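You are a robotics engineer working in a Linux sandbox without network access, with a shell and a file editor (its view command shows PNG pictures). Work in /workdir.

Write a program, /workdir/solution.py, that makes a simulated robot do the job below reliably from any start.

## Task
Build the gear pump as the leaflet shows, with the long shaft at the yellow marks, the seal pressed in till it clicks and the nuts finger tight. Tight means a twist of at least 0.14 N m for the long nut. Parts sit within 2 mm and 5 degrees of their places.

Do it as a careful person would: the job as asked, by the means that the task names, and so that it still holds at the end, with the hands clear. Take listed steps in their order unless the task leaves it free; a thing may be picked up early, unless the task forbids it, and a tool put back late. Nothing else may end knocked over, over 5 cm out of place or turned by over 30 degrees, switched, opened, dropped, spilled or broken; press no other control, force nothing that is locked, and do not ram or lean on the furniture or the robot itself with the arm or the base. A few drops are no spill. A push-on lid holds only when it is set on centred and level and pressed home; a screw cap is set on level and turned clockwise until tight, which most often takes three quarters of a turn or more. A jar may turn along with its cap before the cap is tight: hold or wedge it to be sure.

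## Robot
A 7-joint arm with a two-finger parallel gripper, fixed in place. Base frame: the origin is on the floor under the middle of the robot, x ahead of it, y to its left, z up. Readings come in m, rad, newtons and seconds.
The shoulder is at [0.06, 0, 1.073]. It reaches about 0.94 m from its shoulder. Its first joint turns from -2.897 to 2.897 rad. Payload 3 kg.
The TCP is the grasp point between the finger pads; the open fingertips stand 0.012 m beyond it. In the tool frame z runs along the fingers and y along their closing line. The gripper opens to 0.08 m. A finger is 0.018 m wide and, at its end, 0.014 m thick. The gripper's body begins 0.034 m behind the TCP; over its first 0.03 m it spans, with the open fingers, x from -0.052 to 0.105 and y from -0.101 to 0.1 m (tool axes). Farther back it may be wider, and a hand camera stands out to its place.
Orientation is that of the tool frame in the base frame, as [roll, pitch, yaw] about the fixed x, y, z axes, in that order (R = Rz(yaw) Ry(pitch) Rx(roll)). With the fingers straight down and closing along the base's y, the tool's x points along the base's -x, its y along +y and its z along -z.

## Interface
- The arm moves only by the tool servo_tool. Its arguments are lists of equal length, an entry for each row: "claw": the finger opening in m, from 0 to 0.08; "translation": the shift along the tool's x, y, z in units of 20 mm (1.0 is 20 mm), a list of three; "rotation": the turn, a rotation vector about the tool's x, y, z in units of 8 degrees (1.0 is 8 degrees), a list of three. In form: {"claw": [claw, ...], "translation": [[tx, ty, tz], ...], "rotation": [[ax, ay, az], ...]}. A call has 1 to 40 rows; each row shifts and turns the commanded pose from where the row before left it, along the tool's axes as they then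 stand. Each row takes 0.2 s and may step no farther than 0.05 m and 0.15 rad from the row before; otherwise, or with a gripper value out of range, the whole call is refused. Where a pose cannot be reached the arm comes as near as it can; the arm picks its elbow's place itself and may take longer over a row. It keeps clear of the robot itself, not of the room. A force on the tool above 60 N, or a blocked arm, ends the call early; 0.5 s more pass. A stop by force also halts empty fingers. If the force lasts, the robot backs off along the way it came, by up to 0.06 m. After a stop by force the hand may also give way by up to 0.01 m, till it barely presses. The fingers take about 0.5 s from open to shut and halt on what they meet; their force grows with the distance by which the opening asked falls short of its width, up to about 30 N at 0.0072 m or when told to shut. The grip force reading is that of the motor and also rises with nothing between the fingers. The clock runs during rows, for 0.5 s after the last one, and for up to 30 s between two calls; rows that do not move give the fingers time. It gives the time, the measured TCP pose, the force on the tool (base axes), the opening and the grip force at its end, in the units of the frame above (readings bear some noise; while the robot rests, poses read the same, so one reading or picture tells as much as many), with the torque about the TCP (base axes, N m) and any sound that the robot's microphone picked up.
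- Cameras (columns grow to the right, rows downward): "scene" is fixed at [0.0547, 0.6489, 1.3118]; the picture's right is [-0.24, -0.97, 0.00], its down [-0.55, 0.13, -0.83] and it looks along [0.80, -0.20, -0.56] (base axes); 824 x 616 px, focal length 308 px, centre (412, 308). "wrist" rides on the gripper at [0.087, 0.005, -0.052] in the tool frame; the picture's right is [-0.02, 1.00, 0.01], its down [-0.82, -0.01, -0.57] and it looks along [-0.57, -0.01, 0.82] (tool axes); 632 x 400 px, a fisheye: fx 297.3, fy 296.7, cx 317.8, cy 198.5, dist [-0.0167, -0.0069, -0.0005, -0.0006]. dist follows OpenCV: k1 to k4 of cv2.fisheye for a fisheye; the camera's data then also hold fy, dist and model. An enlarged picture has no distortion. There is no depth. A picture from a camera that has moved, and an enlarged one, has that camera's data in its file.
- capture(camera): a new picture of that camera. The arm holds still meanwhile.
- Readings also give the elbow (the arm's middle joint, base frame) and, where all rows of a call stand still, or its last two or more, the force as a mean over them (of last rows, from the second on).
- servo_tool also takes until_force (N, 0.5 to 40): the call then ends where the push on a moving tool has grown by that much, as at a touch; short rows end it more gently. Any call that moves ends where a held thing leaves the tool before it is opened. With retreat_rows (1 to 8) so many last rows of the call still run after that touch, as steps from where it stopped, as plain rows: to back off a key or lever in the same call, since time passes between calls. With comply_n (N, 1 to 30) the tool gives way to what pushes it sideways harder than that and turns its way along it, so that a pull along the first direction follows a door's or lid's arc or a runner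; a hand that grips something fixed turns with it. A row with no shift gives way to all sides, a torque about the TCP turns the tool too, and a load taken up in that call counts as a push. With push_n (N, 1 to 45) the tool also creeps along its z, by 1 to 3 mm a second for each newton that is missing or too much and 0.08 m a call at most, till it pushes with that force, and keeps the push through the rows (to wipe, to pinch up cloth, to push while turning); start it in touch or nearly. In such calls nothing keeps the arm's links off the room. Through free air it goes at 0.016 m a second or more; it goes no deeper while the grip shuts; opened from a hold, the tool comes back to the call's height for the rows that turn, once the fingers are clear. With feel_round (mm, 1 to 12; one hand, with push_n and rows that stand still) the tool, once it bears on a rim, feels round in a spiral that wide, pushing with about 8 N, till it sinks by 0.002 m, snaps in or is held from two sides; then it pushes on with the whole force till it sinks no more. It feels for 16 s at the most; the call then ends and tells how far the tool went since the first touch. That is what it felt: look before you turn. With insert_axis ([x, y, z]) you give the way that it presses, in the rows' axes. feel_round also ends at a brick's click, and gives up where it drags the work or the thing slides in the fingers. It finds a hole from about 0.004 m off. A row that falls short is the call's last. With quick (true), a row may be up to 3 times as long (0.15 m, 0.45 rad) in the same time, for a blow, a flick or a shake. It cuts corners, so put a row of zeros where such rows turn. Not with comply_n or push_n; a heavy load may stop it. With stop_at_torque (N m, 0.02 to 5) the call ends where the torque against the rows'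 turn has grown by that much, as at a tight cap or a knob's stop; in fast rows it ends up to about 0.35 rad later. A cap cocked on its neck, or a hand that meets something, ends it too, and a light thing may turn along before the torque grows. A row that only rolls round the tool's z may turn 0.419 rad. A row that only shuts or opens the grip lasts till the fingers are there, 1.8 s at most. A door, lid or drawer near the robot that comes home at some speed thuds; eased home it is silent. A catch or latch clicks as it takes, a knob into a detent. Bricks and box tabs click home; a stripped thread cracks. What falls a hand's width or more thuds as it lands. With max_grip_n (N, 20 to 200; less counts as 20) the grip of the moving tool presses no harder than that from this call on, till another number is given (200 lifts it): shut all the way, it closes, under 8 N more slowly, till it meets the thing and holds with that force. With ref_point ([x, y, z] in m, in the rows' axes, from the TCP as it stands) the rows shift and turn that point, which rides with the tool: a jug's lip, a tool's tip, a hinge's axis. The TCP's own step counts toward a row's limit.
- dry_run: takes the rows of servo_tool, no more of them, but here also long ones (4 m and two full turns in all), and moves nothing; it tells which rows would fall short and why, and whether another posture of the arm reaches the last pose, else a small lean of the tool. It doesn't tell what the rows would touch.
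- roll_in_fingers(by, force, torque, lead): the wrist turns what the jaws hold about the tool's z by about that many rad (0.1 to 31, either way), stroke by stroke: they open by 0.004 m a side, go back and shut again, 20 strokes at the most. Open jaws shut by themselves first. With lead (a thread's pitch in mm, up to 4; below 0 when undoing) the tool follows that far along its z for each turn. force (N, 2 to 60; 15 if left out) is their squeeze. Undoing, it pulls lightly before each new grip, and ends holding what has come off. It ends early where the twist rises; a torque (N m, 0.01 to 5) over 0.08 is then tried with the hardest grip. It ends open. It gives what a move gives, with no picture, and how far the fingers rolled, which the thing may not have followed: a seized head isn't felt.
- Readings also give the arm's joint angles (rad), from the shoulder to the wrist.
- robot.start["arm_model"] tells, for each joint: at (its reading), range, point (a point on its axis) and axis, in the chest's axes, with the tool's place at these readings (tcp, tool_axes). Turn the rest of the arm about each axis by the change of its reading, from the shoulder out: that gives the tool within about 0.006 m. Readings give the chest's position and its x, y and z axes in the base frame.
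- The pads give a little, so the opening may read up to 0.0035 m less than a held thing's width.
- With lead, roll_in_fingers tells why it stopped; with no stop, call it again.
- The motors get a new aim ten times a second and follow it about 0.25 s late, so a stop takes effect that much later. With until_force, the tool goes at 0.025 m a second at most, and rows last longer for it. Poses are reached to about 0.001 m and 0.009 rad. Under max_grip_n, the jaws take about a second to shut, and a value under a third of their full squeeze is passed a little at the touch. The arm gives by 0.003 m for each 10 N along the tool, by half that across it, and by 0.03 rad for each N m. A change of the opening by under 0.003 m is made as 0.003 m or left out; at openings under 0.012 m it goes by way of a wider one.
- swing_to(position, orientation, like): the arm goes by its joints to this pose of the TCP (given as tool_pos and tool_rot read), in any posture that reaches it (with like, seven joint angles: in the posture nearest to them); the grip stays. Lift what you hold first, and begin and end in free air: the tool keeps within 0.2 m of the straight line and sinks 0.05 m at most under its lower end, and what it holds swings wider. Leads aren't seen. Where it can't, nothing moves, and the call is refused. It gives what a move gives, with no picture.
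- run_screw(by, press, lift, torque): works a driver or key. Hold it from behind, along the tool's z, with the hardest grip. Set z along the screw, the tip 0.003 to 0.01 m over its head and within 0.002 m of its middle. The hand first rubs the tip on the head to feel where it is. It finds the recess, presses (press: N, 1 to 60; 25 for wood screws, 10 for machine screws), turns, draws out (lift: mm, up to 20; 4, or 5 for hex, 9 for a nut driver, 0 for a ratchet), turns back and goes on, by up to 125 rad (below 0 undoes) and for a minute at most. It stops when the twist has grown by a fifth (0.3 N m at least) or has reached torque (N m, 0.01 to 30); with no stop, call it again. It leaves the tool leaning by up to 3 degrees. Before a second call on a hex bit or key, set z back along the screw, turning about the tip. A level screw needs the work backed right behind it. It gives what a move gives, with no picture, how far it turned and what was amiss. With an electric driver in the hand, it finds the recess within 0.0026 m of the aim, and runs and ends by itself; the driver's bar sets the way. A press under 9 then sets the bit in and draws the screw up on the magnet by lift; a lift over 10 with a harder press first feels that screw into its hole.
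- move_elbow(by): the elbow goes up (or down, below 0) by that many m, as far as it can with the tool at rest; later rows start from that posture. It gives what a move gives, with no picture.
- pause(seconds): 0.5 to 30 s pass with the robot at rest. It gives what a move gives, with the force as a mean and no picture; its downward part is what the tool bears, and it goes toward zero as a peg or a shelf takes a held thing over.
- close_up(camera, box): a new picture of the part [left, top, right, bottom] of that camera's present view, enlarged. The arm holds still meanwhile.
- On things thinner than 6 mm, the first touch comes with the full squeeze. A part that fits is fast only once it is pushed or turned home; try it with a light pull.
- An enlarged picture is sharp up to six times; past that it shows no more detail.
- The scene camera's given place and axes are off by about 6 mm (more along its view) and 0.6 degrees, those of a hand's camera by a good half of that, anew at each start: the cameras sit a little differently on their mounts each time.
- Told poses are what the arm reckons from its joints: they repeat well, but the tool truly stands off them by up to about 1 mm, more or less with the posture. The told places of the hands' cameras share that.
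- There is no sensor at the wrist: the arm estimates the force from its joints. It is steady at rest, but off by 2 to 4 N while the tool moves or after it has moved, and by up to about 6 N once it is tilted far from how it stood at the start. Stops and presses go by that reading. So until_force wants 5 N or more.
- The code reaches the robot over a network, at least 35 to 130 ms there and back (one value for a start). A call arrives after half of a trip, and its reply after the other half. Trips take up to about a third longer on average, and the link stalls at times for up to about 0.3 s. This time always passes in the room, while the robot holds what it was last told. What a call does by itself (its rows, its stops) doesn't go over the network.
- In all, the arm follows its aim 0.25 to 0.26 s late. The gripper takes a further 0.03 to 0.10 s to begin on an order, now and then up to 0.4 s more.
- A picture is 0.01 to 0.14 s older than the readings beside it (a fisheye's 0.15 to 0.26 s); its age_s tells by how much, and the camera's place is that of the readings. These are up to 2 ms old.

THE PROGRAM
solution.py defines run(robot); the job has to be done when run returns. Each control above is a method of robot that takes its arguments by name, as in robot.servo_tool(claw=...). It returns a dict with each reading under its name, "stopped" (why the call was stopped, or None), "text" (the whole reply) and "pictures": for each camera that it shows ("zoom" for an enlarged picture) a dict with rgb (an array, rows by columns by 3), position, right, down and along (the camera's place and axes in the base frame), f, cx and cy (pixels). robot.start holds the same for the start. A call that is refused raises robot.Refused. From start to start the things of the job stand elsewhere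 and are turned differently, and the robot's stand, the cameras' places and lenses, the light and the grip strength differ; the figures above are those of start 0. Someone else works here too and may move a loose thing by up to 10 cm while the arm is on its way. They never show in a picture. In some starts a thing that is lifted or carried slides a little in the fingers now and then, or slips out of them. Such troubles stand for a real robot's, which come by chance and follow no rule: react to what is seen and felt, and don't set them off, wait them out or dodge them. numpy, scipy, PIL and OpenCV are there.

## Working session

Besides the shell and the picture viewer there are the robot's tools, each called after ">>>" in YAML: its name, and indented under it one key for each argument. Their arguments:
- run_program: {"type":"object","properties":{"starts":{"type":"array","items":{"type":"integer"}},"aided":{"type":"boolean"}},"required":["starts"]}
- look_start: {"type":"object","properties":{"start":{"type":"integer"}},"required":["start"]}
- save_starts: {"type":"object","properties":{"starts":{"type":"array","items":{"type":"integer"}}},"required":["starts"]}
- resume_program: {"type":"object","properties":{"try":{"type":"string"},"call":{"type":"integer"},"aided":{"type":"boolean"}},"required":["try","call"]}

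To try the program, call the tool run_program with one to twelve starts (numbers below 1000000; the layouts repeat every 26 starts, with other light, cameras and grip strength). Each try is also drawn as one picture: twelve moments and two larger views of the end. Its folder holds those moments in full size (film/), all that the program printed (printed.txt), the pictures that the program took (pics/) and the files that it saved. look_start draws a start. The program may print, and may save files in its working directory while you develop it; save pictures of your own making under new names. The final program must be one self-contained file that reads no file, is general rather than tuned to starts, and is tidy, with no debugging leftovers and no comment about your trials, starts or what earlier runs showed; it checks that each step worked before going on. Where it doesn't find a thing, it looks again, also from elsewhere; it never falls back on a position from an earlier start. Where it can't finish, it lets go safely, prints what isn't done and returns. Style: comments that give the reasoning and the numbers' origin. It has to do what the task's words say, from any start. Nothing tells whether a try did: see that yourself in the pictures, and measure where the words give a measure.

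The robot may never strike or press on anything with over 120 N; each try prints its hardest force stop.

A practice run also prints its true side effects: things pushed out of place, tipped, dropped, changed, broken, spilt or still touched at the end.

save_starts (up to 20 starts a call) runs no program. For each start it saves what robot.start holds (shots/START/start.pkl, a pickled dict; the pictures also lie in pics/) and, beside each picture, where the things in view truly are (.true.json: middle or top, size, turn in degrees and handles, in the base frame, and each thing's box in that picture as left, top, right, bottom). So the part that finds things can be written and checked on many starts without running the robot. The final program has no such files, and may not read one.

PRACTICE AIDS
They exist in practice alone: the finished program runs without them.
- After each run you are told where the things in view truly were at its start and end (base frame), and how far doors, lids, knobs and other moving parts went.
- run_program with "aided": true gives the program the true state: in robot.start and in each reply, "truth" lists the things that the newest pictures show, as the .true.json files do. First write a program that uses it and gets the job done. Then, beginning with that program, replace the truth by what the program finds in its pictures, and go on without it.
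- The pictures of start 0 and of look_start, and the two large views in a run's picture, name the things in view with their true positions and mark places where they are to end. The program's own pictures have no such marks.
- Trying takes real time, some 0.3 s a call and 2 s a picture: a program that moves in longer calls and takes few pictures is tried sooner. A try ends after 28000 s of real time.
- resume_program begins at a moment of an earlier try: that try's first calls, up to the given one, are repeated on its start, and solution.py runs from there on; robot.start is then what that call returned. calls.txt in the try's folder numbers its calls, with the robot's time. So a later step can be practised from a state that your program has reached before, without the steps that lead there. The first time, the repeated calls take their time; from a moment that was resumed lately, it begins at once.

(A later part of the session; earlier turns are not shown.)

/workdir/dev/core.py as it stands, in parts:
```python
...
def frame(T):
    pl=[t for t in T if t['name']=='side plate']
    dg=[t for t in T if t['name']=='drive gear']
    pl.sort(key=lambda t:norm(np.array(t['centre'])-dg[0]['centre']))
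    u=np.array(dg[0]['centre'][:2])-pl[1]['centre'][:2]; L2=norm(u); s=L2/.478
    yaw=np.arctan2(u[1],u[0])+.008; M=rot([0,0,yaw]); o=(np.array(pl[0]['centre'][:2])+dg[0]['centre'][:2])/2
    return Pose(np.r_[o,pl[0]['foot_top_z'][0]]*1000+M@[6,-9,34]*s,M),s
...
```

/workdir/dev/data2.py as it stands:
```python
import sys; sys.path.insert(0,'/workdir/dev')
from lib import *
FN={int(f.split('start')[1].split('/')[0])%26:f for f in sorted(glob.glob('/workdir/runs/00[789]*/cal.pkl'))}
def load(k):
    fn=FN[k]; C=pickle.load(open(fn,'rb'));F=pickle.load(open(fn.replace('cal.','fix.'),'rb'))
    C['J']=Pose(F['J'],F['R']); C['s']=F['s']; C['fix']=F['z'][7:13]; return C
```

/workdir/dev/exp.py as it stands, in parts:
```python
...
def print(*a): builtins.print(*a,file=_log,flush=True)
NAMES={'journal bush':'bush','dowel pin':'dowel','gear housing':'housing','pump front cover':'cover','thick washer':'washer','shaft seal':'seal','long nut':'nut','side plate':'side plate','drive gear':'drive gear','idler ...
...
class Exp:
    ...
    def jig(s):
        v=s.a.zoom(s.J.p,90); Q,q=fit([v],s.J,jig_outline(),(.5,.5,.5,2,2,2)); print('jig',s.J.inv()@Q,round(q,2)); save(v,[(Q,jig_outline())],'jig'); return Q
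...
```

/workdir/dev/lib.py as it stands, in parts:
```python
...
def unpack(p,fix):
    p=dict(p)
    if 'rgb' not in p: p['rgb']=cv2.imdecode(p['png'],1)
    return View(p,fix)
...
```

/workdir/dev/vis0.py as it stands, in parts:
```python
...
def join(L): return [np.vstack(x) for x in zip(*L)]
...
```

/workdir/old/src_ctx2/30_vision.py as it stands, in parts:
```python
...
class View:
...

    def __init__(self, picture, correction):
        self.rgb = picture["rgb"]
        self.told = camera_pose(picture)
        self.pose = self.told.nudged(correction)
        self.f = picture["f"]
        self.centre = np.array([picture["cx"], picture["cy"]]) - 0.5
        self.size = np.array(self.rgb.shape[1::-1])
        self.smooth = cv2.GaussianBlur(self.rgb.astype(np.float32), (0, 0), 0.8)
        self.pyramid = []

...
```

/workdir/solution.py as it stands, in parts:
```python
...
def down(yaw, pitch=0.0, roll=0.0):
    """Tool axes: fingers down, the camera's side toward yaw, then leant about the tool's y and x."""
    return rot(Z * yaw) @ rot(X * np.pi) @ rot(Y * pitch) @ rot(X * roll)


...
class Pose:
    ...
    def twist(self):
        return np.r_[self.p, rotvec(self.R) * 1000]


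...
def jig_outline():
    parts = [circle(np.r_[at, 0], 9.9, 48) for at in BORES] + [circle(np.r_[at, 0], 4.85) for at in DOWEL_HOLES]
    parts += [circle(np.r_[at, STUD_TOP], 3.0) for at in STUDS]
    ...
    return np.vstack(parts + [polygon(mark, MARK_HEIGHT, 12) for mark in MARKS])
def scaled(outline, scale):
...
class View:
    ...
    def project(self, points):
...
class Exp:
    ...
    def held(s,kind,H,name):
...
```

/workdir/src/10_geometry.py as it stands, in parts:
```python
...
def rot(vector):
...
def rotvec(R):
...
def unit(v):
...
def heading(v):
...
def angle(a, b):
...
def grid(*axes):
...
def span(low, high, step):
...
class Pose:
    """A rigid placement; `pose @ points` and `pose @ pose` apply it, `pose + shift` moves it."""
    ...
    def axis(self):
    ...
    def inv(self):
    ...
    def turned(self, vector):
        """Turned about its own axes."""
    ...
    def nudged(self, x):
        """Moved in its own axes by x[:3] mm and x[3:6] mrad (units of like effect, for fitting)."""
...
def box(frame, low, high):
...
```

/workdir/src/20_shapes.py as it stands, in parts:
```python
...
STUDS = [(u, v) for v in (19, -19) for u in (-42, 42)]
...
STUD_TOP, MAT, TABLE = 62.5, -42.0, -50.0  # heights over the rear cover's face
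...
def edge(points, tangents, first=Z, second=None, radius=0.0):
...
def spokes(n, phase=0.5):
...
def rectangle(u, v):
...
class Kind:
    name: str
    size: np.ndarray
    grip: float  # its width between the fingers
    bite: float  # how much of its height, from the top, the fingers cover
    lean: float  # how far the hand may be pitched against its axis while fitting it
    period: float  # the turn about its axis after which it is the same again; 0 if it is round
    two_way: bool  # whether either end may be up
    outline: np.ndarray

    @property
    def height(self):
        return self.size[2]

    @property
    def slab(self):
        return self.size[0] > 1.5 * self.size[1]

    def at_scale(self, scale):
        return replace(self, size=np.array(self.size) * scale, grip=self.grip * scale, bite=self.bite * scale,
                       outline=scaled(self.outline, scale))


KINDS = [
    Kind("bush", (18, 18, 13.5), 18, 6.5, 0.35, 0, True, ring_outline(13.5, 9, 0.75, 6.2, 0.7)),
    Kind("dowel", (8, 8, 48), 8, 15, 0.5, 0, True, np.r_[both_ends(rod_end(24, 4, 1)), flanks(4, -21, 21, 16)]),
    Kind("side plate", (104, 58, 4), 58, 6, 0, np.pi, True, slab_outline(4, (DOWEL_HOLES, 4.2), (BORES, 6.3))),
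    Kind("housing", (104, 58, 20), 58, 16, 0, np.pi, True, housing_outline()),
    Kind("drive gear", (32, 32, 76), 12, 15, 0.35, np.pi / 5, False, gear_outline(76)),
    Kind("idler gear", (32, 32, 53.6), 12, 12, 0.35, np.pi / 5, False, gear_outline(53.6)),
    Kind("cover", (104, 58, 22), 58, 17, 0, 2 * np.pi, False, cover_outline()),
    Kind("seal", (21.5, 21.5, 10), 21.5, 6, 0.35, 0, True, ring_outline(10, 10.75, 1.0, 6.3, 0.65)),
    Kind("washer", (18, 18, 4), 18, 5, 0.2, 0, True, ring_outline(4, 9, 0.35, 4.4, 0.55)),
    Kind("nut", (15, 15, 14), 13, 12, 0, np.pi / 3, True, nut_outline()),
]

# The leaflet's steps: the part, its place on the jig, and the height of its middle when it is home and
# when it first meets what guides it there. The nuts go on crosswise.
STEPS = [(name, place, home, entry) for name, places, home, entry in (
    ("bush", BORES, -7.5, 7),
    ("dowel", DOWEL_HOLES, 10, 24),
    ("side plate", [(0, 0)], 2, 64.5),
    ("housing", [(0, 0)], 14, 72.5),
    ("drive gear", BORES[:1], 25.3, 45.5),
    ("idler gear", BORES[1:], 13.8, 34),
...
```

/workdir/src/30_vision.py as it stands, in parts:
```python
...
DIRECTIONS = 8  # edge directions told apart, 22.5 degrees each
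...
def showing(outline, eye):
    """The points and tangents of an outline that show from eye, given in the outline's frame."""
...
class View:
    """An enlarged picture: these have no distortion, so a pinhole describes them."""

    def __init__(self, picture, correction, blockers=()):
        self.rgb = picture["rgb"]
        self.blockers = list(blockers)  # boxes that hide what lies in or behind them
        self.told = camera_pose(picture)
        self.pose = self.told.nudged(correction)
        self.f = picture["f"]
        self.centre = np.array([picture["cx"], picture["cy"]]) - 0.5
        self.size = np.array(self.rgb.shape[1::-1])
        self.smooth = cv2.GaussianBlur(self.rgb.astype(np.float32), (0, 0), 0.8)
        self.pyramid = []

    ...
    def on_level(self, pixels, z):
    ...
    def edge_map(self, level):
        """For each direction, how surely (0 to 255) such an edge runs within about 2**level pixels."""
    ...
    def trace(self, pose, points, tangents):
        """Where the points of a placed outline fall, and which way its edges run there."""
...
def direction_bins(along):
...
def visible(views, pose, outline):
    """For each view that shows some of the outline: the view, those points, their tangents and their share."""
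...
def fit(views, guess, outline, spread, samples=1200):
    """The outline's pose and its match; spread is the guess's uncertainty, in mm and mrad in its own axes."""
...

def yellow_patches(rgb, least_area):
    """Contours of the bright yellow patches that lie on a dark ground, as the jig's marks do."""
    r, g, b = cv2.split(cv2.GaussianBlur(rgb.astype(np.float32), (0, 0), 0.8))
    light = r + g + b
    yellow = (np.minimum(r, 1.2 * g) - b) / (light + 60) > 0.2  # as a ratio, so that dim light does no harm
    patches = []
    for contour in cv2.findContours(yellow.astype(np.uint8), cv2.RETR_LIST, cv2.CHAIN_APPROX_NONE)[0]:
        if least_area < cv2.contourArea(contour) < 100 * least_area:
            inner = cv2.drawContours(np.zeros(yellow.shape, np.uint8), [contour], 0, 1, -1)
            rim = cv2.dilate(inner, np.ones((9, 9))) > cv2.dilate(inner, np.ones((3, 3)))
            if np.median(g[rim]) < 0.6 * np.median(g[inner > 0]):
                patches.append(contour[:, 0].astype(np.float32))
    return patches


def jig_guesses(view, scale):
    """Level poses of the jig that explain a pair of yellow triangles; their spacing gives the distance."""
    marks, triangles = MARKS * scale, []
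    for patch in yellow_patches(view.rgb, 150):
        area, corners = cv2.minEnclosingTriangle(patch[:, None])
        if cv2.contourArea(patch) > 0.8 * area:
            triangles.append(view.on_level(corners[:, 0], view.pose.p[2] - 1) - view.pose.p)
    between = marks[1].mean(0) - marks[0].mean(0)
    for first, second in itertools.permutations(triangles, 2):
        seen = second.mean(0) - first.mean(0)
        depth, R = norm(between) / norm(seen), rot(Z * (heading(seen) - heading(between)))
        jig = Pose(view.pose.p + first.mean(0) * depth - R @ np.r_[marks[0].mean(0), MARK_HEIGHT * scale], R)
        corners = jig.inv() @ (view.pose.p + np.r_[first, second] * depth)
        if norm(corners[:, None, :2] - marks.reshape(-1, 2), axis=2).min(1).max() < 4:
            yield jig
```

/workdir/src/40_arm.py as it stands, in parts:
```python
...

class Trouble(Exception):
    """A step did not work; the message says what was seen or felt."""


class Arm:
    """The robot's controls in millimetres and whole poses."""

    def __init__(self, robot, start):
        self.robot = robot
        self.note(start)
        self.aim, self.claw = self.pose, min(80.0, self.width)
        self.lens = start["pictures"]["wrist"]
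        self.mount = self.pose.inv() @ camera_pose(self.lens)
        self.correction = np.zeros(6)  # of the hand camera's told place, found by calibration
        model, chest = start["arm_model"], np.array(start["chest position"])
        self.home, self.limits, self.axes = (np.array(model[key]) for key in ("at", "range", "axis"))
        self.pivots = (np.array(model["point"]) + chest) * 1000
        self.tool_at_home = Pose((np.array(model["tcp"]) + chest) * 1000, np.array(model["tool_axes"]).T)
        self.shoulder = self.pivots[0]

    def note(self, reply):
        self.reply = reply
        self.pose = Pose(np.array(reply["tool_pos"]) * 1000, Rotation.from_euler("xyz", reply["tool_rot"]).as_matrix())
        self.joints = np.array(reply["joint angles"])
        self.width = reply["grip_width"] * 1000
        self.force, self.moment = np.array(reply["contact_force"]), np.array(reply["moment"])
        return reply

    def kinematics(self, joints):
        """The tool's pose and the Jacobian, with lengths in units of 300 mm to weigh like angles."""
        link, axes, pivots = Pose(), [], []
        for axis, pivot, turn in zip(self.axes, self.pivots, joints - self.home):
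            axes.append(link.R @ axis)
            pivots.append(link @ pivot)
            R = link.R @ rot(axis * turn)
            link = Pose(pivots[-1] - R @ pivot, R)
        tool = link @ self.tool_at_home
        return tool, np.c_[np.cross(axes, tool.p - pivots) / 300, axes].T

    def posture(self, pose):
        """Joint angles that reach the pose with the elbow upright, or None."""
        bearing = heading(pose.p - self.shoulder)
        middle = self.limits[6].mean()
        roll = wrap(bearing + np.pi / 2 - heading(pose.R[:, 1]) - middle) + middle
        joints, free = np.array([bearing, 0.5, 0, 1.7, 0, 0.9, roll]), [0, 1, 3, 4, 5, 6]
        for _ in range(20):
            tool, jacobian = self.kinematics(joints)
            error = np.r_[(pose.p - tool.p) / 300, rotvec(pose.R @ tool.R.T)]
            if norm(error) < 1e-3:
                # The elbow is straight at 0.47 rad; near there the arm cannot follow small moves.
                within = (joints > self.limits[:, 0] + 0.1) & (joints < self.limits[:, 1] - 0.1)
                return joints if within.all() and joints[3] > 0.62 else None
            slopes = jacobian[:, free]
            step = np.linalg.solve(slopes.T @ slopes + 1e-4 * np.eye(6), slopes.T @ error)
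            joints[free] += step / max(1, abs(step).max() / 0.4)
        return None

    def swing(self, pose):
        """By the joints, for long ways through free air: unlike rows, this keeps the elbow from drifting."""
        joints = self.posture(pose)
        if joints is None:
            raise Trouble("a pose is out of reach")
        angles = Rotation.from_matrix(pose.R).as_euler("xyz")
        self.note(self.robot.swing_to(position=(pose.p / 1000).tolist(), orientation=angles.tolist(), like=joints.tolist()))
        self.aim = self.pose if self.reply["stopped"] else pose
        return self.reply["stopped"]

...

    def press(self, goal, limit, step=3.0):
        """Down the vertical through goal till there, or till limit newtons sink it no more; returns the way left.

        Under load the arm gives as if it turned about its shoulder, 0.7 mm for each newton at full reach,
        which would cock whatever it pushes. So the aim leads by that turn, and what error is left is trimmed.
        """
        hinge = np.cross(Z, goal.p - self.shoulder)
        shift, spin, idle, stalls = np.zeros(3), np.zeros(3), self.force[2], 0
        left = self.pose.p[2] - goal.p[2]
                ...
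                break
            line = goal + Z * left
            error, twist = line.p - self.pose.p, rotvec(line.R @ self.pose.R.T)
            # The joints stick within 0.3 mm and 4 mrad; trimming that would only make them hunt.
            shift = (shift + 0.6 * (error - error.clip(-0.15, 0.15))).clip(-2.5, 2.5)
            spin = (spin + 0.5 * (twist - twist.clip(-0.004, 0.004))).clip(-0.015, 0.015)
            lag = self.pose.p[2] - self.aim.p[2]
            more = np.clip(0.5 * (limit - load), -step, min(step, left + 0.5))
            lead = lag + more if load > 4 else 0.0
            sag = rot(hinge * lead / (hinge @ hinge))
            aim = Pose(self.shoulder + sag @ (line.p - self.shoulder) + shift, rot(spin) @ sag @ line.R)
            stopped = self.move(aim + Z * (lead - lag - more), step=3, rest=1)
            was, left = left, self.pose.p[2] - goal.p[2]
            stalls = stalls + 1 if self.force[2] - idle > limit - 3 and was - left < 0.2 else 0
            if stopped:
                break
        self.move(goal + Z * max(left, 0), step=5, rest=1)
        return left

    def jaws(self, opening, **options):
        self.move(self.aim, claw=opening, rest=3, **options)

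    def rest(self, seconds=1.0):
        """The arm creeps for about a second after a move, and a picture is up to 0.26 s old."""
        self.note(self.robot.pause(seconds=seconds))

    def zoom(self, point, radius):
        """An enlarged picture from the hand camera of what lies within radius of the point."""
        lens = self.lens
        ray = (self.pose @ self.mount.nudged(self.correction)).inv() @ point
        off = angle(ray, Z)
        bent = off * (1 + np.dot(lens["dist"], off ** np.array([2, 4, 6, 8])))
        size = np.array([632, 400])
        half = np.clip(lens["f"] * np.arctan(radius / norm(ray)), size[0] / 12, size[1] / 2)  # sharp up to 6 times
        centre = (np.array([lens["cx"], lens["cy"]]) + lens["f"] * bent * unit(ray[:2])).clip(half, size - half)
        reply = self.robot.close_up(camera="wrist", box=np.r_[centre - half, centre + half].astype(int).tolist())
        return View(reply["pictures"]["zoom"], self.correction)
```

```bash
cd /workdir && python3 - <<'E'
v=open('src/30_vision.py').read()
a=v.index('def yellow_patches('); b=v.index('def jig_guesses(')
v=v[:a]+'''def yellow_patches(rgb, least_area):
    """Contours of the bright yellow patches that lie on a dark ground, as the jig's marks do."""
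    r, g, b = cv2.split(cv2.GaussianBlur(rgb.astype(np.float32), (0, 0), 0.8))
    yellowness = (np.minimum(r, 1.2 * g) - b) / (r + g + b + 60)  # a ratio, so that dim light does no harm
    for level in (0.2, 0.12, 0.28):  # for neutral, bluish and yellowish light
        for contour in cv2.findContours((yellowness > level).astype(np.uint8), cv2.RETR_LIST, cv2.CHAIN_APPROX_NONE)[0]:
            if least_area < cv2.contourArea(contour) < 100 * least_area:
                inner = cv2.drawContours(np.zeros(r.shape, np.uint8), [contour], 0, 1, -1)
                rim = cv2.dilate(inner, np.ones((9, 9))) > cv2.dilate(inner, np.ones((3, 3)))
                if np.median(g[rim]) < 0.6 * np.median(g[inner > 0]):
                    yield contour[:, 0].astype(np.float32)


'''+v[b:]
v+='''

def sightings(view, kind, orientations, z):
    """Scores and rough poses of likely parts with their middles near height z.

    Within a cell of about 45 mm the perspective hardly changes, so one template is slid over each cell.
    """
    pixel = (view.pose.p[2] - z) / -view.pose.axis[2] / view.f
    level = int(np.clip(np.round(np.log2(kind.blur / pixel)), 1, 5))
    shrink = 2 ** level
    cell, reach = int(45 / pixel / shrink), int(norm(kind.size) / pixel / shrink)
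    edges = view.edge_map(level).astype(np.int16)
    edges -= edges.sum(0, dtype=np.int16) // (2 * DIRECTIONS)  # print and clutter have edges every way
    edges = np.pad(edges, [(0, 0)] + [(reach, reach + cell)] * 2)
    windows = np.lib.stride_tricks.sliding_window_view(edges, (cell, cell), (1, 2))
    for corner in grid(*(range(0, n // shrink, cell) for n in view.size)).astype(int):
        low, high = corner + reach // 2, corner + cell + 3 * reach // 2
        if (edges[:, low[1]:high[1], low[0]:high[0]] > 80).sum() < 2 * reach:
            continue
        centre, best = view.on_level((corner + cell // 2)[None] * shrink, z)[0], (0, None)
        for R in orientations:
            pose = Pose(centre, R)
            pixels, along = view.trace(pose, *showing(kind.sketch, pose.inv() @ view.pose.p))
            at = (np.round(pixels / shrink).astype(int) + reach - cell // 2).clip(0, np.array(windows.shape[2:0:-1]) - 1)
            scores = windows[direction_bins(along), at[:, 1], at[:, 0]].sum(0, dtype=np.int32) / (255 * len(at) + 1)
            if scores.max() > best[0]:
                found = corner + np.unravel_index(scores.argmax(), scores.shape)[::-1]
                best = scores.max(), Pose(view.on_level(found[None] * shrink, z)[0], R)
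        if best[0] > 0.12:
            yield best
'''
open('src/30_vision.py','w').write(v)

s=open('src/20_shapes.py').read()
s=s.replace('''    def at_scale(self, scale):''','''    @property
    def blur(self):
        """How far off a template may lie and still be matched."""
        return max(0.8, self.size[0] / 35)

    @property
    def sketch(self):
        return self.outline[::len(self.outline) // 260 * 2 + 1]

    @property
    def solids(self):
        """Its bulk as blocks or cylinders: the height of each one's middle, and its size."""
        if "gear" not in self.name:
            return [(0, self.size)]
        scale = self.grip / 12
        return [(0, np.r_[self.grip, self.grip, self.height]), (26.7 * scale - self.height / 2, np.r_[32, 32, 20] * scale)]

    def orientations(self, lying):
        """The ways in which it may rest, in turns fine enough for a template."""
        if lying:
            whole, step = np.pi if self.two_way else 2 * np.pi, 4 * self.blur / self.size.max()
            return [rot(Z * yaw) @ rot(X * np.pi / 2) for yaw in span(0, whole, step)[1:]]
        return [rot(Z * yaw) for yaw in span(0, self.period, 4 * self.blur / self.size[0])[bool(self.period):]]

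    def at_scale(self, scale):''')
open('src/20_shapes.py','w').write(s)

a=open('src/40_arm.py').read()
a=a.replace('''class Arm:
''','''def surface(low, high, step):
    points = grid(*(span(a, b, step) for a, b in zip(low, high)))
    return points[((points == low) | (points == high)).any(1)]


# The hand in the tool's frame, measured on pictures of it: the body in three widening layers, the cable
# block, the camera, its bracket and the wrist.
HAND = np.vstack([surface(low, high, step) for low, high, step in (
    ((-18, -102, -33), (18, 102, -33), 6), ((-20, -102, -48), (20, 102, -48), 7), ((-25, -102, -62), (25, 102, -62), 8),
    ((-54, -17, -80), (-29, 17, -43), 7), ((71, -10, -85), (112, 20, -45), 8), ((30, -17, -72), (72, 20, -72), 8),
    ((-48, -48, -220), (48, 48, -95), 32))])
FINGER = np.r_[surface((-9, 0, -6), (9, 13.5, 12), 4.5), grid((-10, -5, 0, 5, 10), (17.5,), (-11,)),
               grid((-10, -5, 0, 5, 10), (21,), (-16,)), surface((-11, 0, -21), (11, 25, -21), 5.5)]


def hand_points(opening):
    finger = FINGER + Y * opening / 2
    return np.r_[HAND, finger, finger * (1, -1, 1)]


class Arm:
''')
a=a.replace('''        self.robot = robot
        self.note(start)''','''        self.robot, self.sounds = robot, ""
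        self.note(start)''')
a=a.replace('''        return reply

    def kinematics(self, joints):
        """The tool's pose and the Jacobian, with lengths in units of 300 mm to weigh like angles."""''','''        self.sounds += "".join(line for line in reply.get("text", "").splitlines() if line.startswith("heard"))

    def kinematics(self, joints):
        """The tool's pose, the Jacobian (lengths in units of 300 mm, to weigh like angles) and the joints' places."""''')
a=a.replace("return tool, np.c_[np.cross(axes, tool.p - pivots) / 300, axes].T","return tool, np.c_[np.cross(axes, tool.p - pivots) / 300, axes].T, pivots")
a=a.replace("tool, jacobian = self.kinematics(joints)","tool, jacobian, _ = self.kinematics(joints)")
i=a.index('    def swing('); j=a.index('    def press(')
a=a[:i]+'''    def forearm(self, joints):
        """Points under the wrist and the forearm, which are up to 65 mm in radius."""
        pivots = self.kinematics(joints)[2]
        line = np.linspace(pivots[5], pivots[3], 12)[:8]
        return (line[:, None] + 65 * unit(grid((-1, 0, 1), (-1, 0, 1), (-0.7,)))).reshape(-1, 3)

    def swing(self, pose, joints):
        """By the joints, for long ways through free air: unlike rows, this keeps the elbow from drifting."""
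        angles = Rotation.from_matrix(pose.R).as_euler("xyz")
        self.note(self.robot.swing_to(position=(pose.p / 1000).tolist(), orientation=angles.tolist(), like=joints.tolist()))
        self.aim = self.pose if self.reply["stopped"] else pose
        return self.reply["stopped"]

    def follow(self, poses, claws=None, **options):
        """One row for each pose; returns why the call stopped early, or None."""
        claws = [self.claw] * len(poses) if claws is None else claws
        steps = [before.inv() @ after for before, after in zip([self.aim] + poses, poses)]
        self.note(self.robot.servo_tool(claw=[claw / 1000 for claw in claws],
                                        translation=[(step.p / 20).round(7).tolist() for step in steps],
                                        rotation=[(rotvec(step.R) / np.radians(8)).round(7).tolist() for step in steps],
                                        **options))
        # Rows add to the commanded pose, which a stop resets to the measured one.
        self.aim, self.claw = self.pose if self.reply["stopped"] else poses[-1], claws[-1]
        return self.reply["stopped"]

    def move(self, pose, step=20.0, claw=None, rest=0, **options):
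        """In a straight line by rows of step mm, then still for rest rows."""
        self.claw = self.claw if claw is None else float(min(claw, 80))
        shift, spin = pose.p - self.aim.p, rotvec(self.aim.R.T @ pose.R)
        n = int(np.clip(np.ceil(max(norm(shift) / step, norm(spin) / 0.12)), 1, 40 - rest))
        poses = [self.aim.turned(spin * i / n) + shift * i / n for i in range(1, n)]
        return self.follow(poses + [pose] * (1 + rest), **options)

'''+a[j:]
a=a.replace("sag = rot(hinge * lead / (hinge @ hinge))","sag = rot(hinge * lead / (hinge @ hinge))").replace("lead = lag + more if load > 4 else 0.0","lead = 0.85 * (lag + more) if load > 4 else 0.0")
a=a.replace('''    def jaws(self, opening, **options):
        self.move(self.aim, claw=opening, rest=3, **options)
''','''    def jaws(self, opening):
        self.move(self.aim, claw=opening, rest=2)
''').replace("def rest(self, seconds=1.0):","def rest(self):").replace("pause(seconds=seconds)","pause(seconds=0.8)")
i=a.index('    def zoom(')
a=a[:i]+'''    @property
    def camera(self):
        return self.pose @ self.mount.nudged(self.correction)

    def facing(self, point, R, distance):
        """The pose with the tool's axes R from which the hand camera looks straight at the point."""
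        return Pose(point - R @ (self.mount @ (Z * distance)), R)

    def bend(self, off):
        """How many pixels from the middle the fisheye draws a ray that is off rad from its axis."""
        return self.lens["f"] * off * (1 + sum(k * off ** (2 * i + 2) for i, k in enumerate(self.lens["dist"])))

    def sight(self, pixel):
        """The direction in which a pixel of the hand camera looks."""
        offset, angles = pixel - (self.lens["cx"], self.lens["cy"]), span(0, 1.4, 0.02)
        off = np.interp(norm(offset), self.bend(angles), angles)
        return self.camera.R @ np.r_[unit(offset) * np.sin(off), np.cos(off)]

    def zoom(self, point, radius):
        """An enlarged picture from the hand camera of what lies within radius of the point."""
        lens, ray = self.lens, self.camera.inv() @ point
        size = np.array(lens["rgb"].shape[1::-1])
        half = np.clip(lens["f"] * np.arctan(radius / norm(ray)), size[0] / 12, size[1] / 2)  # sharp up to 6 times
        centre = ((lens["cx"], lens["cy"]) + self.bend(angle(ray, Z)) * unit(ray[:2])).clip(half, size - half)
        reply = self.robot.close_up(camera="wrist", box=np.r_[centre - half, centre + half].astype(int).tolist())
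        view = View(reply["pictures"]["zoom"], self.correction)
        self.pose = view.told @ self.mount.inv()  # so that the picture and the pose are of one moment
        gap = self.width / 2 + 1
        for side in (1, -1):
            view.blockers += [box(self.pose, (-9, side * gap, -6), (9, side * (gap + 13), 12)),
                              box(self.pose, (-10, side * (gap + 2), -34), (10, side * (gap + 23), -6))]
        view.blockers.append(box(self.pose, (-17, -101, -90), (17, 101, -34)))
        return view
'''
open('src/40_arm.py','w').write(a)
v=open('src/30_vision.py').read()
v=v.replace("def __init__(self, picture, correction, blockers=()):","def __init__(self, picture, correction):").replace("self.blockers = list(blockers)","self.blockers = []")
open('src/30_vision.py','w').write(v)
E
cat > src/50_bench.py <<'E'


# ------------------------------------------------------------------ what is on the bench

# The board with what is built onto it, in the frame of a jig that stands in its place there. A prism is:
# u, v, its turn, its two half sides, the radius by which it is grown all round, and the height of its top.
MAT_PRISM = (0, -96, 0, 398, 159, 0, MAT)
FIXTURES = ([(251.5, 7, 0, 104, 13, 0, -21)]  # the rack
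            + [(u + side, 12, 0, 3.5, 18, 0, -34) for u in (-175, -315) for side in (-24, 24)]  # rails under the plates
            + [(u, -184, 0, 0, 0, 7, -34) for u in (-329, -277, -226, -174)])  # pegs under the washers
JIG_PRISMS = [(0, 0, 0, 80, 60, 0, -24.5), (0, 0, 0, 52, 29, 0, 0)] + [(*at, 0, 0, 0, 4, STUD_TOP) for at in STUDS]
GOOD_MATCH = 0.33  # right outlines give 0.4 to 0.9, wrong ones and bare ground less than 0.3


@dataclass(eq=False)
class Part:
    kind: Kind
    pose: Pose
    match: float = 1.0

    def corners(self):
        """Points on the rims of its bulk."""
        rim = np.c_[rectangle(1, 1), np.zeros(4)] if self.kind.slab else spokes(12)
        return self.pose @ np.vstack([(rim + Z * end) * size / 2 + Z * z for z, size in self.kind.solids for end in (1, -1)])

    def prisms(self):
        R = self.pose.R
        for z, size in self.kind.solids:
            x, y, middle = self.pose @ (Z * z)
            if self.kind.slab:
                yaw = heading(R[:, 0])
                half = abs(rot(-Z * yaw) @ R) @ size / 2
                yield x, y, yaw, half[0], half[1], 0, middle + half[2]
            else:
                r, half, upright, level = size[0] / 2, size[2] / 2, abs(R[2, 2]), norm(R[:2, 2])
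                yield x, y, heading(R[:, 2]), half * level, r - r * upright, r * upright, middle + half * upright + r * level

    def overlaps(self, other):
        """Whether two sightings cannot both be true."""
        small, large = sorted((self, other), key=lambda part: part.kind.size[0])
        if small.kind.size[0] < 0.5 * large.kind.size[0] and "gear" not in large.kind.name and not large.kind.slab:
            return norm(small.pose.p[:2] - large.pose.p[:2]) < large.kind.size[0] / 2
        return (abs(large.pose.inv() @ small.pose.p) < large.kind.size / 2 + (0, 0, 25)).all()


class Relief:
    """The top surface of everything on the table, as upright prisms."""

    def __init__(self, prisms, board, table):
        self.prisms, self.board, self.table = np.array(prisms), board, table

    def gaps(self, points, prisms):
        x, y, yaw, half_x, half_y, radius, _ = prisms.T
        dx, dy = points[:, :1] - x, points[:, 1:2] - y
        along, across = dx * np.cos(yaw) + dy * np.sin(yaw), dy * np.cos(yaw) - dx * np.sin(yaw)
        return np.hypot((abs(along) - half_x).clip(0), (abs(across) - half_y).clip(0)) - radius

    def depth(self, points, margin):
        """How far the points must rise to clear all that stands within margin of them; below 0 they are clear."""
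        near = self.gaps(points.mean(0)[None], self.prisms)[0] < norm(np.ptp(points[:, :2], axis=0)) + margin
        prisms = self.prisms[near]
        tops = np.where(self.gaps(points, prisms) <= margin, prisms[:, 6], self.table).max(1, initial=self.table)
        # Behind the mat, room is left for the leaflet: a card 250 mm high that leans back by 29 degrees.
        leaflet = (((self.board.inv() @ points)[:, 1] + margin - 85) / 0.55).clip(0, 260)
        return (np.maximum(tops, self.table + leaflet) - points[:, 2]).max()


class Bench:
    """Where the jig, the board and the parts are."""

    def __init__(self, jig, scale):
        self.jig, self.board, self.scale = jig, jig, scale
        self.kinds = {kind.name: kind.at_scale(scale) for kind in KINDS}
        self.loose, self.fitted = [], []

    def on_board(self, u, v, z=MAT):
        return self.board @ (np.array([u, v, z]) * self.scale)

    def on_jig(self, place, z):
        return self.jig @ Pose(np.r_[place, z] * self.scale)

    def placed(self, frame, prisms):
        for u, v, yaw, *sizes, top in prisms:
            x, y, z = frame @ (np.array([u, v, top]) * self.scale)
            yield (x, y, yaw + heading(frame.R[:, 0]), *np.array(sizes) * self.scale, z)

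    def relief(self, without=None):
        prisms = [*self.placed(self.board, [MAT_PRISM] + FIXTURES), *self.placed(self.jig, JIG_PRISMS)]
        prisms += [prism for part in self.loose + self.fitted if part is not without for prism in part.prisms()]
        return Relief(prisms, self.board, self.on_board(0, 0, TABLE)[2])

    def stack(self):
        """The height of the pump's top face over the rear cover's."""
        return sum(part.kind.height for part in self.fitted if part.kind.slab)

    def blockers(self):
        """The pump and the rack, a little shrunk so that what lies on them still shows."""
        s = self.scale
        return [box(self.jig, np.array([-51, -28, -25]) * s, (51 * s, 28 * s, self.stack() - 2.5)),
                box(self.board, np.array([149, -5, -45]) * s, np.array([354, 19, -22]) * s)]

    def move_jig(self, pose):
        for part in self.fitted:
            part.pose = pose @ self.jig.inv() @ part.pose
        self.jig = pose

    def missing(self, kind):
        needed = sum(name == kind.name for name, *_ in STEPS)
        return needed - sum(part.kind is kind for part in self.loose + self.fitted)

    def examine(self, views, kind, guess, spread):
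        """The part fitted in the two or three views that show most of it, or None."""
        shown = sorted(visible(views, guess, kind.sketch), key=lambda seen: -seen[3])[:3]
        views = [view for view, _, _, share in shown if share > 0.3]
        return Part(kind, *fit(views, guess, kind.outline, spread, 600)) if views else None

    def take_stock(self, views):
        """Forgets the parts that the views show to be gone, and looks in them for all that are missing."""
        for part in list(self.loose):
            seen = self.examine(views, part.kind, part.pose, (1, 1, 1, 20, 20, 20))
            if seen and seen.match < 0.6 * part.match:
                self.loose.remove(part)
        kinds = [kind for kind in self.kinds.values() if self.missing(kind) > 0]
        # Slabs come first, since their holes pass for small parts; a part is upright unless none is found so.
        self.admit([part for kind in kinds if kind.slab for part in self.candidates(views, kind, False)], GOOD_MATCH)
        small = [kind for kind in kinds if not kind.slab]
        found = [part for kind in small for part in self.candidates(views, kind, False)]
        self.admit(found, 1.5 * GOOD_MATCH)
        found += [part for kind in small if self.missing(kind) > 0 for part in self.candidates(views, kind, True)]
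        self.admit(found, GOOD_MATCH)

    def candidates(self, views, kind, lying):
        z = self.on_board(0, 0)[2] + kind.size[1 if lying else 2] / 2
        orientations, parts, tried = kind.orientations(lying), [], []
        for _, pose in sorted((seen for view in views for seen in sightings(view, kind, orientations, z)), key=lambda seen: -seen[0]):
            if len(tried) == 2 * self.missing(kind) + 4:
                break
            if self.vacant(Part(kind, pose)) and sum(norm(pose.p - p) < kind.size[1] / 2 for p in tried) < 1:
                tried.append(pose.p)
                # It may lie on the table, the mat or a peg, 8 mm apart in height, or tilt over the mat's edge.
                shift = np.hypot(1.5 * kind.blur, 6 * pose.R[2])
                parts.append(self.examine(views, kind, pose, np.r_[shift, [min(200, 4000 / kind.height)] * 2, 80]))
        return [part for part in parts if part]

    def vacant(self, part):
        in_pump = (abs(self.jig.inv() @ part.pose.p) < (52 * self.scale, 29 * self.scale, np.inf)).all()
        if in_pump and part.pose.p[2] < self.jig.p[2] + self.stack():
            return False
        return not any(part.overlaps(other) for other in self.loose)

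    def admit(self, parts, least):
        for part in sorted(parts, key=lambda part: -part.match):
            if part.match > least and self.missing(part.kind) > 0 and self.vacant(part):
                self.loose.append(part)
E
cat > dev/det.py <<'E'
from data2 import *
def check(b,T,J):
    out=[]; used=set()
    for t in T:
        if t['name'] not in NAMES: continue
        n=NAMES[t['name']]; c=np.array(t['centre'])*1000
        L=sorted([p for p in b.loose if p.kind.name==n],key=lambda p:norm(p.pose.p-c))
        if L and norm(L[0].pose.p-c)<8:
            p=L[0]; used.add(id(p)); tl=np.degrees(np.arccos(min(1,abs(p.pose.axis[2]))))
            bad=norm(p.pose.p-c)>2 or abs(tl-min(t['tilt'],180-t['tilt']))>4
            out.append('%s%.0f'%(n[:2],p.match*100)+('!(%.1f,%.0f/%d)'%(norm(p.pose.p-c),tl,t['tilt']) if bad else ''))
        else: out.append('MISS:%s%s/%d'%(n,(J.inv()@c).round(),t['tilt']))
    for p in b.loose:
        if id(p) not in used: out.append('FALSE:%s%.0f%s'%(p.kind.name,p.match*100,(J.inv()@p.pose.p).round()))
    return ' '.join(sorted(out))
if __name__=='__main__':
  for k in map(int,sys.argv[1:]):
    C=load(k); J=C['J']; b=Bench(J,C['s']); V=[unpack(d['pic'],C['fix']) for d in C['D'] if d['tag'] in('tile',)]
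    for v in V: v.blockers=b.blockers()
    t=time.time(); b.take_stock(V); print(k,'%.0fs'%(time.time()-t),check(b,C['T'],J))
E
dev/py dev/det.py 0 24 20
```

```text
0 10s FALSE:nut72[215 -202 -35] FALSE:nut81[236 -110 -36] FALSE:nut81[285 -242 -36] bu78!(1.6,4/0) bu81!(1.4,4/0) co79!(2.3,4/0) do69!(5.7,0/0) do71!(2.6,0/0) dr73 ho92 id62 nu75!(1.4,8/0) se75 si89 si89 wa54!(1.7,5/0) wa62!(1.4,19/0) wa66!(3.1,8/0) wa68!(3.7,5/0)
24 13s FALSE:dowel73[-160 -167 -20] FALSE:nut80[310 -225 -34] FALSE:nut81[9 -216 -29] FALSE:nut84[199 -205 -33] FALSE:nut91[273 -106 -34] FALSE:washer70[242 109 -30] MISS:dowel[260 6 -17]/0 MISS:nut[130 -249 -41]/90 MISS:washer[-162 -170 -30]/0 bu78 bu86!(3.6,2/0) co75 do72!(2.8,0/0) dr72!(2.1,1/0) ho86 id72 se82 si83 si87 wa63!(0.6,7/0) wa63!(2.9,9/0) wa64!(1.2,6/0)
20 11s FALSE:bush77[10 -222 -12] FALSE:dowel62[-217 -176 -23] FALSE:nut75[407 -163 -36] FALSE:nut78[286 -212 -35] FALSE:nut88[323 -183 -35] FALSE:washer65[167 25 -35] MISS:bush[246 -253 -39]/30 MISS:dowel[274 -13 -17]/0 MISS:washer[-221 -178 -31]/0 bu80 co78 do71 dr72!(2.1,1/0) ho90 id70 nu82 se83 si86 si88 wa49!(1.3,11/0) wa64 wa68
```

```bash
cd /workdir && cat > src/70_scout.py <<'E'


# ------------------------------------------------------------------ getting about and looking


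class Scout:
    """Carries the hand through free air, and keeps the bench's model true with the hand's camera."""

    def __init__(self, arm):
        self.arm, self.bench = arm, None
        self.held = None  # the part in the fingers, with its pose in the tool's frame

    def check(self, stopped):
        if self.held and self.arm.width < self.held.kind.grip / 2:
            part, self.held = self.held, None
            raise Setback(f"the {part.kind.name} slipped out of the fingers")
        if stopped:
            raise Setback(f"a move through free air ended early ({stopped})")

    def load(self):
        """The points of the hand and of what it holds, in the tool's frame."""
        points = hand_points(self.arm.width)
        return np.r_[points, self.held.corners()] if self.held else points

    def raised(self, pose, level):
        return pose + Z * max(0, level - (pose @ self.load())[:, 2].min())

    def rise(self, pose):
        """Straight up, slowly at first, so that a part leaves its hole or the fingers a part without a jerk."""
        arm, way = self.arm, pose.p[2] - self.arm.aim.p[2]
        if way > 1:
            heights = [h for h in np.cumsum([3, 6, 10, 15] + [25] * 20) if h < way] + [way]
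            self.check(arm.follow([arm.aim + Z * h for h in heights]))

    def travel(self, goal):
        """Up, and across to the goal or to above it."""
        arm, relief = self.arm, self.bench.relief()
        for room in (12, 25, 45, 75, 120):
            start, end = (self.raised(pose, relief.prisms[:, 6].max() + room) for pose in (arm.aim, goal))
            first, last = arm.posture(start), arm.posture(end)
            if last is None:
                continue
            path = np.linspace(arm.joints if first is None else first, last, 25)[1:]
            if all(relief.depth(arm.kinematics(joints)[0] @ self.load(), 8) < -9 for joints in path):
                self.rise(start)
                self.check(arm.swing(end, last))
                return
        raise Setback("there is no clear way for the hand")

    def look(self, point, radius):
        view = self.arm.zoom(point, radius)
        view.blockers += self.bench.blockers()
        return view

    def find_jig(self):
        """Looks out and down from shoulder height, first the way the hand stands, then to either side."""
        arm, scale = self.arm, 0.96  # the middle of the kits' sizes
        ahead = heading(arm.pose.p - arm.shoulder)
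        arm.move(arm.aim + Z * max(0, arm.shoulder[2] - arm.aim.p[2]), claw=80)
        for reach, turn in itertools.product((480, 560), (0, 0.6, -0.6, 1.2, -1.2)):
            pose = Pose(arm.shoulder, rot(Z * (ahead + turn))) @ Pose((reach, 0, 50), down(np.pi, 0.15))
            joints = arm.posture(pose)
            if joints is None or arm.swing(pose, joints):
                continue
            arm.rest()
            rgb, tried = arm.robot.capture(camera="wrist")["pictures"]["wrist"]["rgb"], []
            for patch in yellow_patches(rgb, 12):
                if len(tried) < 6 and all(norm(patch.mean(0) - pixel) > 25 for pixel in tried):
                    tried.append(patch.mean(0))
                    view = arm.zoom(arm.camera.p + 450 * arm.sight(tried[-1]), 140)
                    for guess in jig_guesses(view, scale):
                        jig, quality = fit([view], guess, scaled(jig_outline(), scale), (4, 4, 8, 15, 15, 30), 2000)
                        # A drawing of the jig has no studs that stand up, and matches far less well.
                        if quality > 0.55 and norm(jig.p - arm.shoulder) < 1000:
                            return jig, scale
        raise Trouble("the jig with its yellow marks was not found")

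    def calibrate(self):
        """Finds the jig, the kit's scale and the camera's true place from views all round the jig."""
        arm, outline, sightings = self.arm, jig_outline(), []
        rough, scale = self.find_jig()
        jig, state, anchors = rough, np.r_[np.zeros(12), 100 * scale], outline[::9, :3]

        def errors(x):
            points = rough.nudged(x) @ (anchors * x[12] / 100)
            for view, _ in sightings:
                view.pose = view.told.nudged(x[6:12])
            misses = [(view.project(points) - pixels).ravel() * 200 / view.f for view, pixels in sightings]
            return np.concatenate(misses + [x[6:12] * 0.05, [(x[12] - 96) * 0.05]])  # weak priors for the first views

        side, back = np.pi / 2, 2.9
        for yaw, pitch, distance in ((0, 0, 330), (0, 0, 220), (0, -0.3, 260), (-side, 0, 330), (-side, 0, 220),
                                     (-side, 0.4, 220), (side, 0, 330), (side, 0.4, 220), (side, 0, 220),
                                     (back, 0.6, 280), (back, 0.6, 200)):
            pose = arm.facing(jig.p, down(heading(-jig.R[:, 1]) + yaw, pitch), distance)
            if arm.posture(pose) is None:
                continue
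            self.bench = Bench(jig, scale)
            self.travel(pose)
            arm.rest()
            view = arm.zoom(jig.p + Z * 10, 90)
            guesses = [jig, *itertools.islice(jig_guesses(view, scale), 2)]
            seen, quality = max((fit([view], guess, scaled(outline, scale), (3, 3, 3, 12, 12, 20)) for guess in guesses),
                                key=lambda result: result[1])
            if quality > 0.5:
                sightings.append((view, view.project(seen @ (anchors * scale))))
                solution = least_squares(errors, state)
                state = solution.x
                jig, arm.correction, scale = rough.nudged(state), state[6:12], state[12] / 100
        if len(sightings) < 5 or solution.fun.std() > 1:
            raise Trouble("the views of the jig do not agree")
        self.bench = Bench(jig, scale)

    def survey(self, columns, shift=0):
        """Pictures of strips across the board, each from above it and from the next strip toward the middle."""
        bench, views = self.bench, []
        stands = {u: (u, u - 190 * np.sign(u - 1)) for u in columns}
        for stand in sorted(set(itertools.chain(*stands.values()))):
            R = down(heading(bench.board.R[:, 1]), 0.42)  # the fingers then just clear the near strip
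            self.travel(Pose(bench.on_board(stand, shift - 95, MAT + 400) - R @ self.arm.mount.p, R))
            self.arm.jaws(80)
            views += [self.look(bench.on_board(u, v), 120 * bench.scale) for u in columns if stand in stands[u] for v in (-205, 10)]
        bench.take_stock(views)
E
python3 - <<'E'
a=open('src/40_arm.py').read()
a=a.replace('''class Trouble(Exception):
    """A step did not work; the message says what was seen or felt."""
''','''class Trouble(Exception):
    """The job cannot go on; the message says what was seen or felt."""


class Setback(Trouble):
    """An attempt did not work, but another one may."""
''')
open('src/40_arm.py','w').write(a)
E
cat > dev/hook0.py <<'E'


import pickle,builtins,time,traceback
np.set_printoptions(precision=2,suppress=True,linewidth=200,legacy='1.25')
Pose.__repr__=lambda s:str(s.twist())
_log=open('log.txt','w')
def log(*a): builtins.print(*a,file=_log,flush=True)
E
cat src/[1-5]*.py src/70_scout.py dev/hook0.py - > solution.py <<'E'
def run(robot):
    D=[];T={}
    cu=robot.close_up; cap=robot.capture
    class R:
        def __getattr__(s,n): return getattr(robot,n)
        def close_up(s,**k):
            r=cu(**k); p=dict(r['pictures']['zoom']); p['png']=cv2.imencode('.png',p.pop('rgb'))[1]; p['width']=a.width; D.append(p)
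            for t in r.get('truth',[]): T[(t['name'],tuple(t['centre']))]=t
            return r
        def capture(s,**k):
            r=cap(**k); log('capture',a.pose.p)
            for t in r.get('truth',[]): T[(t['name'],tuple(t['centre']))]=t
            return r
    for t in robot.start['truth']: T[(t['name'],tuple(t['centre']))]=t
    a=Arm(R(),robot.start); s=Scout(a)
    global fit,least_squares
    f0=fit; l0=least_squares
    def fit(*k,**kw):
        r=f0(*k,**kw); log('fit',k[1].inv()@r[0],round(r[1],2)); return r
    def least_squares(*k):
        r=l0(*k); log('ls',a.reply['t'],r.x,r.fun.std()); return r
    s.calibrate(); n=len(D)
    Bench.take_stock=lambda *k:None
    s.survey([-380,-190,0,190,380]); b=s.bench
    for u in (330,130,-60):
        s.travel(a.facing(b.on_board(u,-130),down(heading(b.board.R[:,1]),.6),200)); a.rest(); a.robot.capture(camera='wrist')
    st=dict(robot.start); st['pictures']={'wrist':st['pictures']['wrist']}
    pickle.dump(dict(D=D[n:],T=list(T.values()),J=b.jig.twist(),s=b.scale,fix=a.correction,start=st),open('survey.pkl','wb'))
E
python3 -c "
import runpy; runpy.run_path('solution.py')" && rm log.txt
```

```text
(no output)
```

>>> run_program:
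  starts: [140,144]
  aided: true

```text
start 140: the program crashed; ended at 54 s after 56 calls; force stops 0; side effects: none; picture: runs/024_start140/film.png
truly, at the start (base frame, m): drive gear middle [0.785, 0.302, 0.79], turned -52.0 degrees; idler gear middle [0.82, 0.257, 0.779], turned -52.0 degrees; journal bush middle [0.431, 0.383, 0.757], turned 159.0 degrees; dowel pin middle [0.855, 0.213, 0.774], turned -52.0 degrees; side plate middle [0.585, 0.564, 0.761], turned -52.0 degrees; journal bush middle [0.714, 0.516, 0.75], turned 47.0 degrees; dowel pin middle [0.878, 0.147, 0.774], turned 49.0 degrees; side plate middle [0.501, 0.672, 0.761], turned -52.0 degrees; gear housing middle [0.297, 0.593, 0.761], turned 65.0 degrees; pump front cover middle [0.52, 0.283, 0.762], turned -162.0 degrees; thick washer middle [0.342, 0.566, 0.761], turned 116.0 degrees; thick washer middle [0.375, 0.526, 0.761], turned -59.0 degrees; thick washer middle [0.403, 0.486, 0.761], turned -68.0 degrees; thick washer middle [0.435, 0.447, 0.761], turned 126.0 degrees; shaft seal middle [0.896, 0.097, 0.756], turned 106.0 degrees; long nut middle [0.634, 0.169, 0.758], turned 52.0 degrees
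truly, at the end (base frame, m): drive gear middle [0.785, 0.302, 0.79], turned -52.0 degrees; idler gear middle [0.82, 0.257, 0.779], turned -52.0 degrees; journal bush middle [0.431, 0.383, 0.757], turned 159.0 degrees; dowel pin middle [0.855, 0.213, 0.774], turned -52.0 degrees; side plate middle [0.585, 0.564, 0.761], turned -52.0 degrees; journal bush middle [0.714, 0.516, 0.75], turned 47.0 degrees; dowel pin middle [0.878, 0.147, 0.774], turned 49.0 degrees; side plate middle [0.501, 0.672, 0.761], turned -52.0 degrees; gear housing middle [0.297, 0.593, 0.761], turned 65.0 degrees; pump front cover middle [0.52, 0.283, 0.762], turned -162.0 degrees; thick washer middle [0.342, 0.566, 0.761], turned 116.0 degrees; thick washer middle [0.375, 0.526, 0.761], turned -59.0 degrees; thick washer middle [0.403, 0.486, 0.761], turned -68.0 degrees; thick washer middle [0.435, 0.447, 0.761], turned 126.0 degrees; shaft seal middle [0.896, 0.097, 0.756], turned 106.0 degrees; long nut middle [0.634, 0.169, 0.758], turned 52.0 degrees
Traceback (most recent call last):
  File "solution.py", line 1030, in run
    s.survey([-380,-190,0,190,380]); b=s.bench
    ~~~~~~~~^^^^^^^^^^^^^^^^^^^^^^^
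  File "solution.py", line 996, in survey
    self.travel(Pose(bench.on_board(stand, shift - 95, MAT + 400) - R @ self.arm.mount.p, R))
    ~~~~~~~~~~~^^^^^^^^^^^^^^^^^^^^^^^^^^^^^^^^^^^^^^^^^^^^^^^^^^^^^^^^^^^^^^^^^^^^^^^^^^^^^^
  File "solution.py", line 924, in travel
    raise Setback("there is no clear way for the hand")
<run_path>.Setback: there is no clear way for the hand

start 144: the program crashed; ended at 54 s after 49 calls; force stops 0; side effects: none; picture: runs/024_start144/film.png
truly, at the start (base frame, m): drive gear middle [0.818, 0.206, 0.785], turned -51.0 degrees; idler gear middle [0.853, 0.163, 0.774], turned -51.0 degrees; journal bush middle [0.87, 0.008, 0.753], turned 116.0 degrees; side plate middle [0.619, 0.46, 0.756], turned -51.0 degrees; journal bush middle [0.618, 0.039, 0.746], turned 48.0 degrees; dowel pin middle [0.928, 0.101, 0.77], turned -169.0 degrees; side plate middle [0.535, 0.563, 0.756], turned -51.0 degrees; gear housing middle [0.692, 0.132, 0.756], turned 81.0 degrees; pump front cover middle [0.334, 0.392, 0.756], turned -17.0 degrees; thick washer middle [0.38, 0.458, 0.756], turned -70.0 degrees; thick washer middle [0.413, 0.419, 0.756], turned -40.0 degrees; thick washer middle [0.443, 0.381, 0.756], turned 134.0 degrees; thick washer middle [0.476, 0.34, 0.756], turned -43.0 degrees; shaft seal middle [0.844, 0.087, 0.752], turned 10.0 degrees; long nut middle [0.607, 0.124, 0.754], turned -73.0 degrees; long nut middle [0.7, -0.003, 0.754], turned 124.0 degrees
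truly, at the end (base frame, m): drive gear middle [0.818, 0.206, 0.785], turned -51.0 degrees; idler gear middle [0.853, 0.163, 0.774], turned -51.0 degrees; journal bush middle [0.87, 0.008, 0.753], turned 116.0 degrees; dowel pin middle [0.888, 0.119, 0.77], turned 69.0 degrees; side plate middle [0.619, 0.46, 0.756], turned -51.0 degrees; journal bush middle [0.618, 0.039, 0.746], turned 48.0 degrees; dowel pin middle [0.928, 0.101, 0.77], turned -169.0 degrees; side plate middle [0.535, 0.563, 0.756], turned -51.0 degrees; gear housing middle [0.692, 0.132, 0.756], turned 81.0 degrees; pump front cover middle [0.334, 0.392, 0.756], turned -17.0 degrees; thick washer middle [0.38, 0.458, 0.756], turned -70.0 degrees; thick washer middle [0.413, 0.419, 0.756], turned -40.0 degrees; thick washer middle [0.443, 0.381, 0.756], turned 134.0 degrees; thick washer middle [0.476, 0.34, 0.756], turned -43.0 degrees; shaft seal middle [0.844, 0.087, 0.752], turned 10.0 degrees; long nut middle [0.607, 0.124, 0.754], turned -73.0 degrees
Traceback (most recent call last):
  File "solution.py", line 1030, in run
    s.survey([-380,-190,0,190,380]); b=s.bench
    ~~~~~~~~^^^^^^^^^^^^^^^^^^^^^^^
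  File "solution.py", line 996, in survey
    self.travel(Pose(bench.on_board(stand, shift - 95, MAT + 400) - R @ self.arm.mount.p, R))
    ~~~~~~~~~~~^^^^^^^^^^^^^^^^^^^^^^^^^^^^^^^^^^^^^^^^^^^^^^^^^^^^^^^^^^^^^^^^^^^^^^^^^^^^^^
  File "solution.py", line 924, in travel
    raise Setback("there is no clear way for the hand")
<run_path>.Setback: there is no clear way for the hand
```

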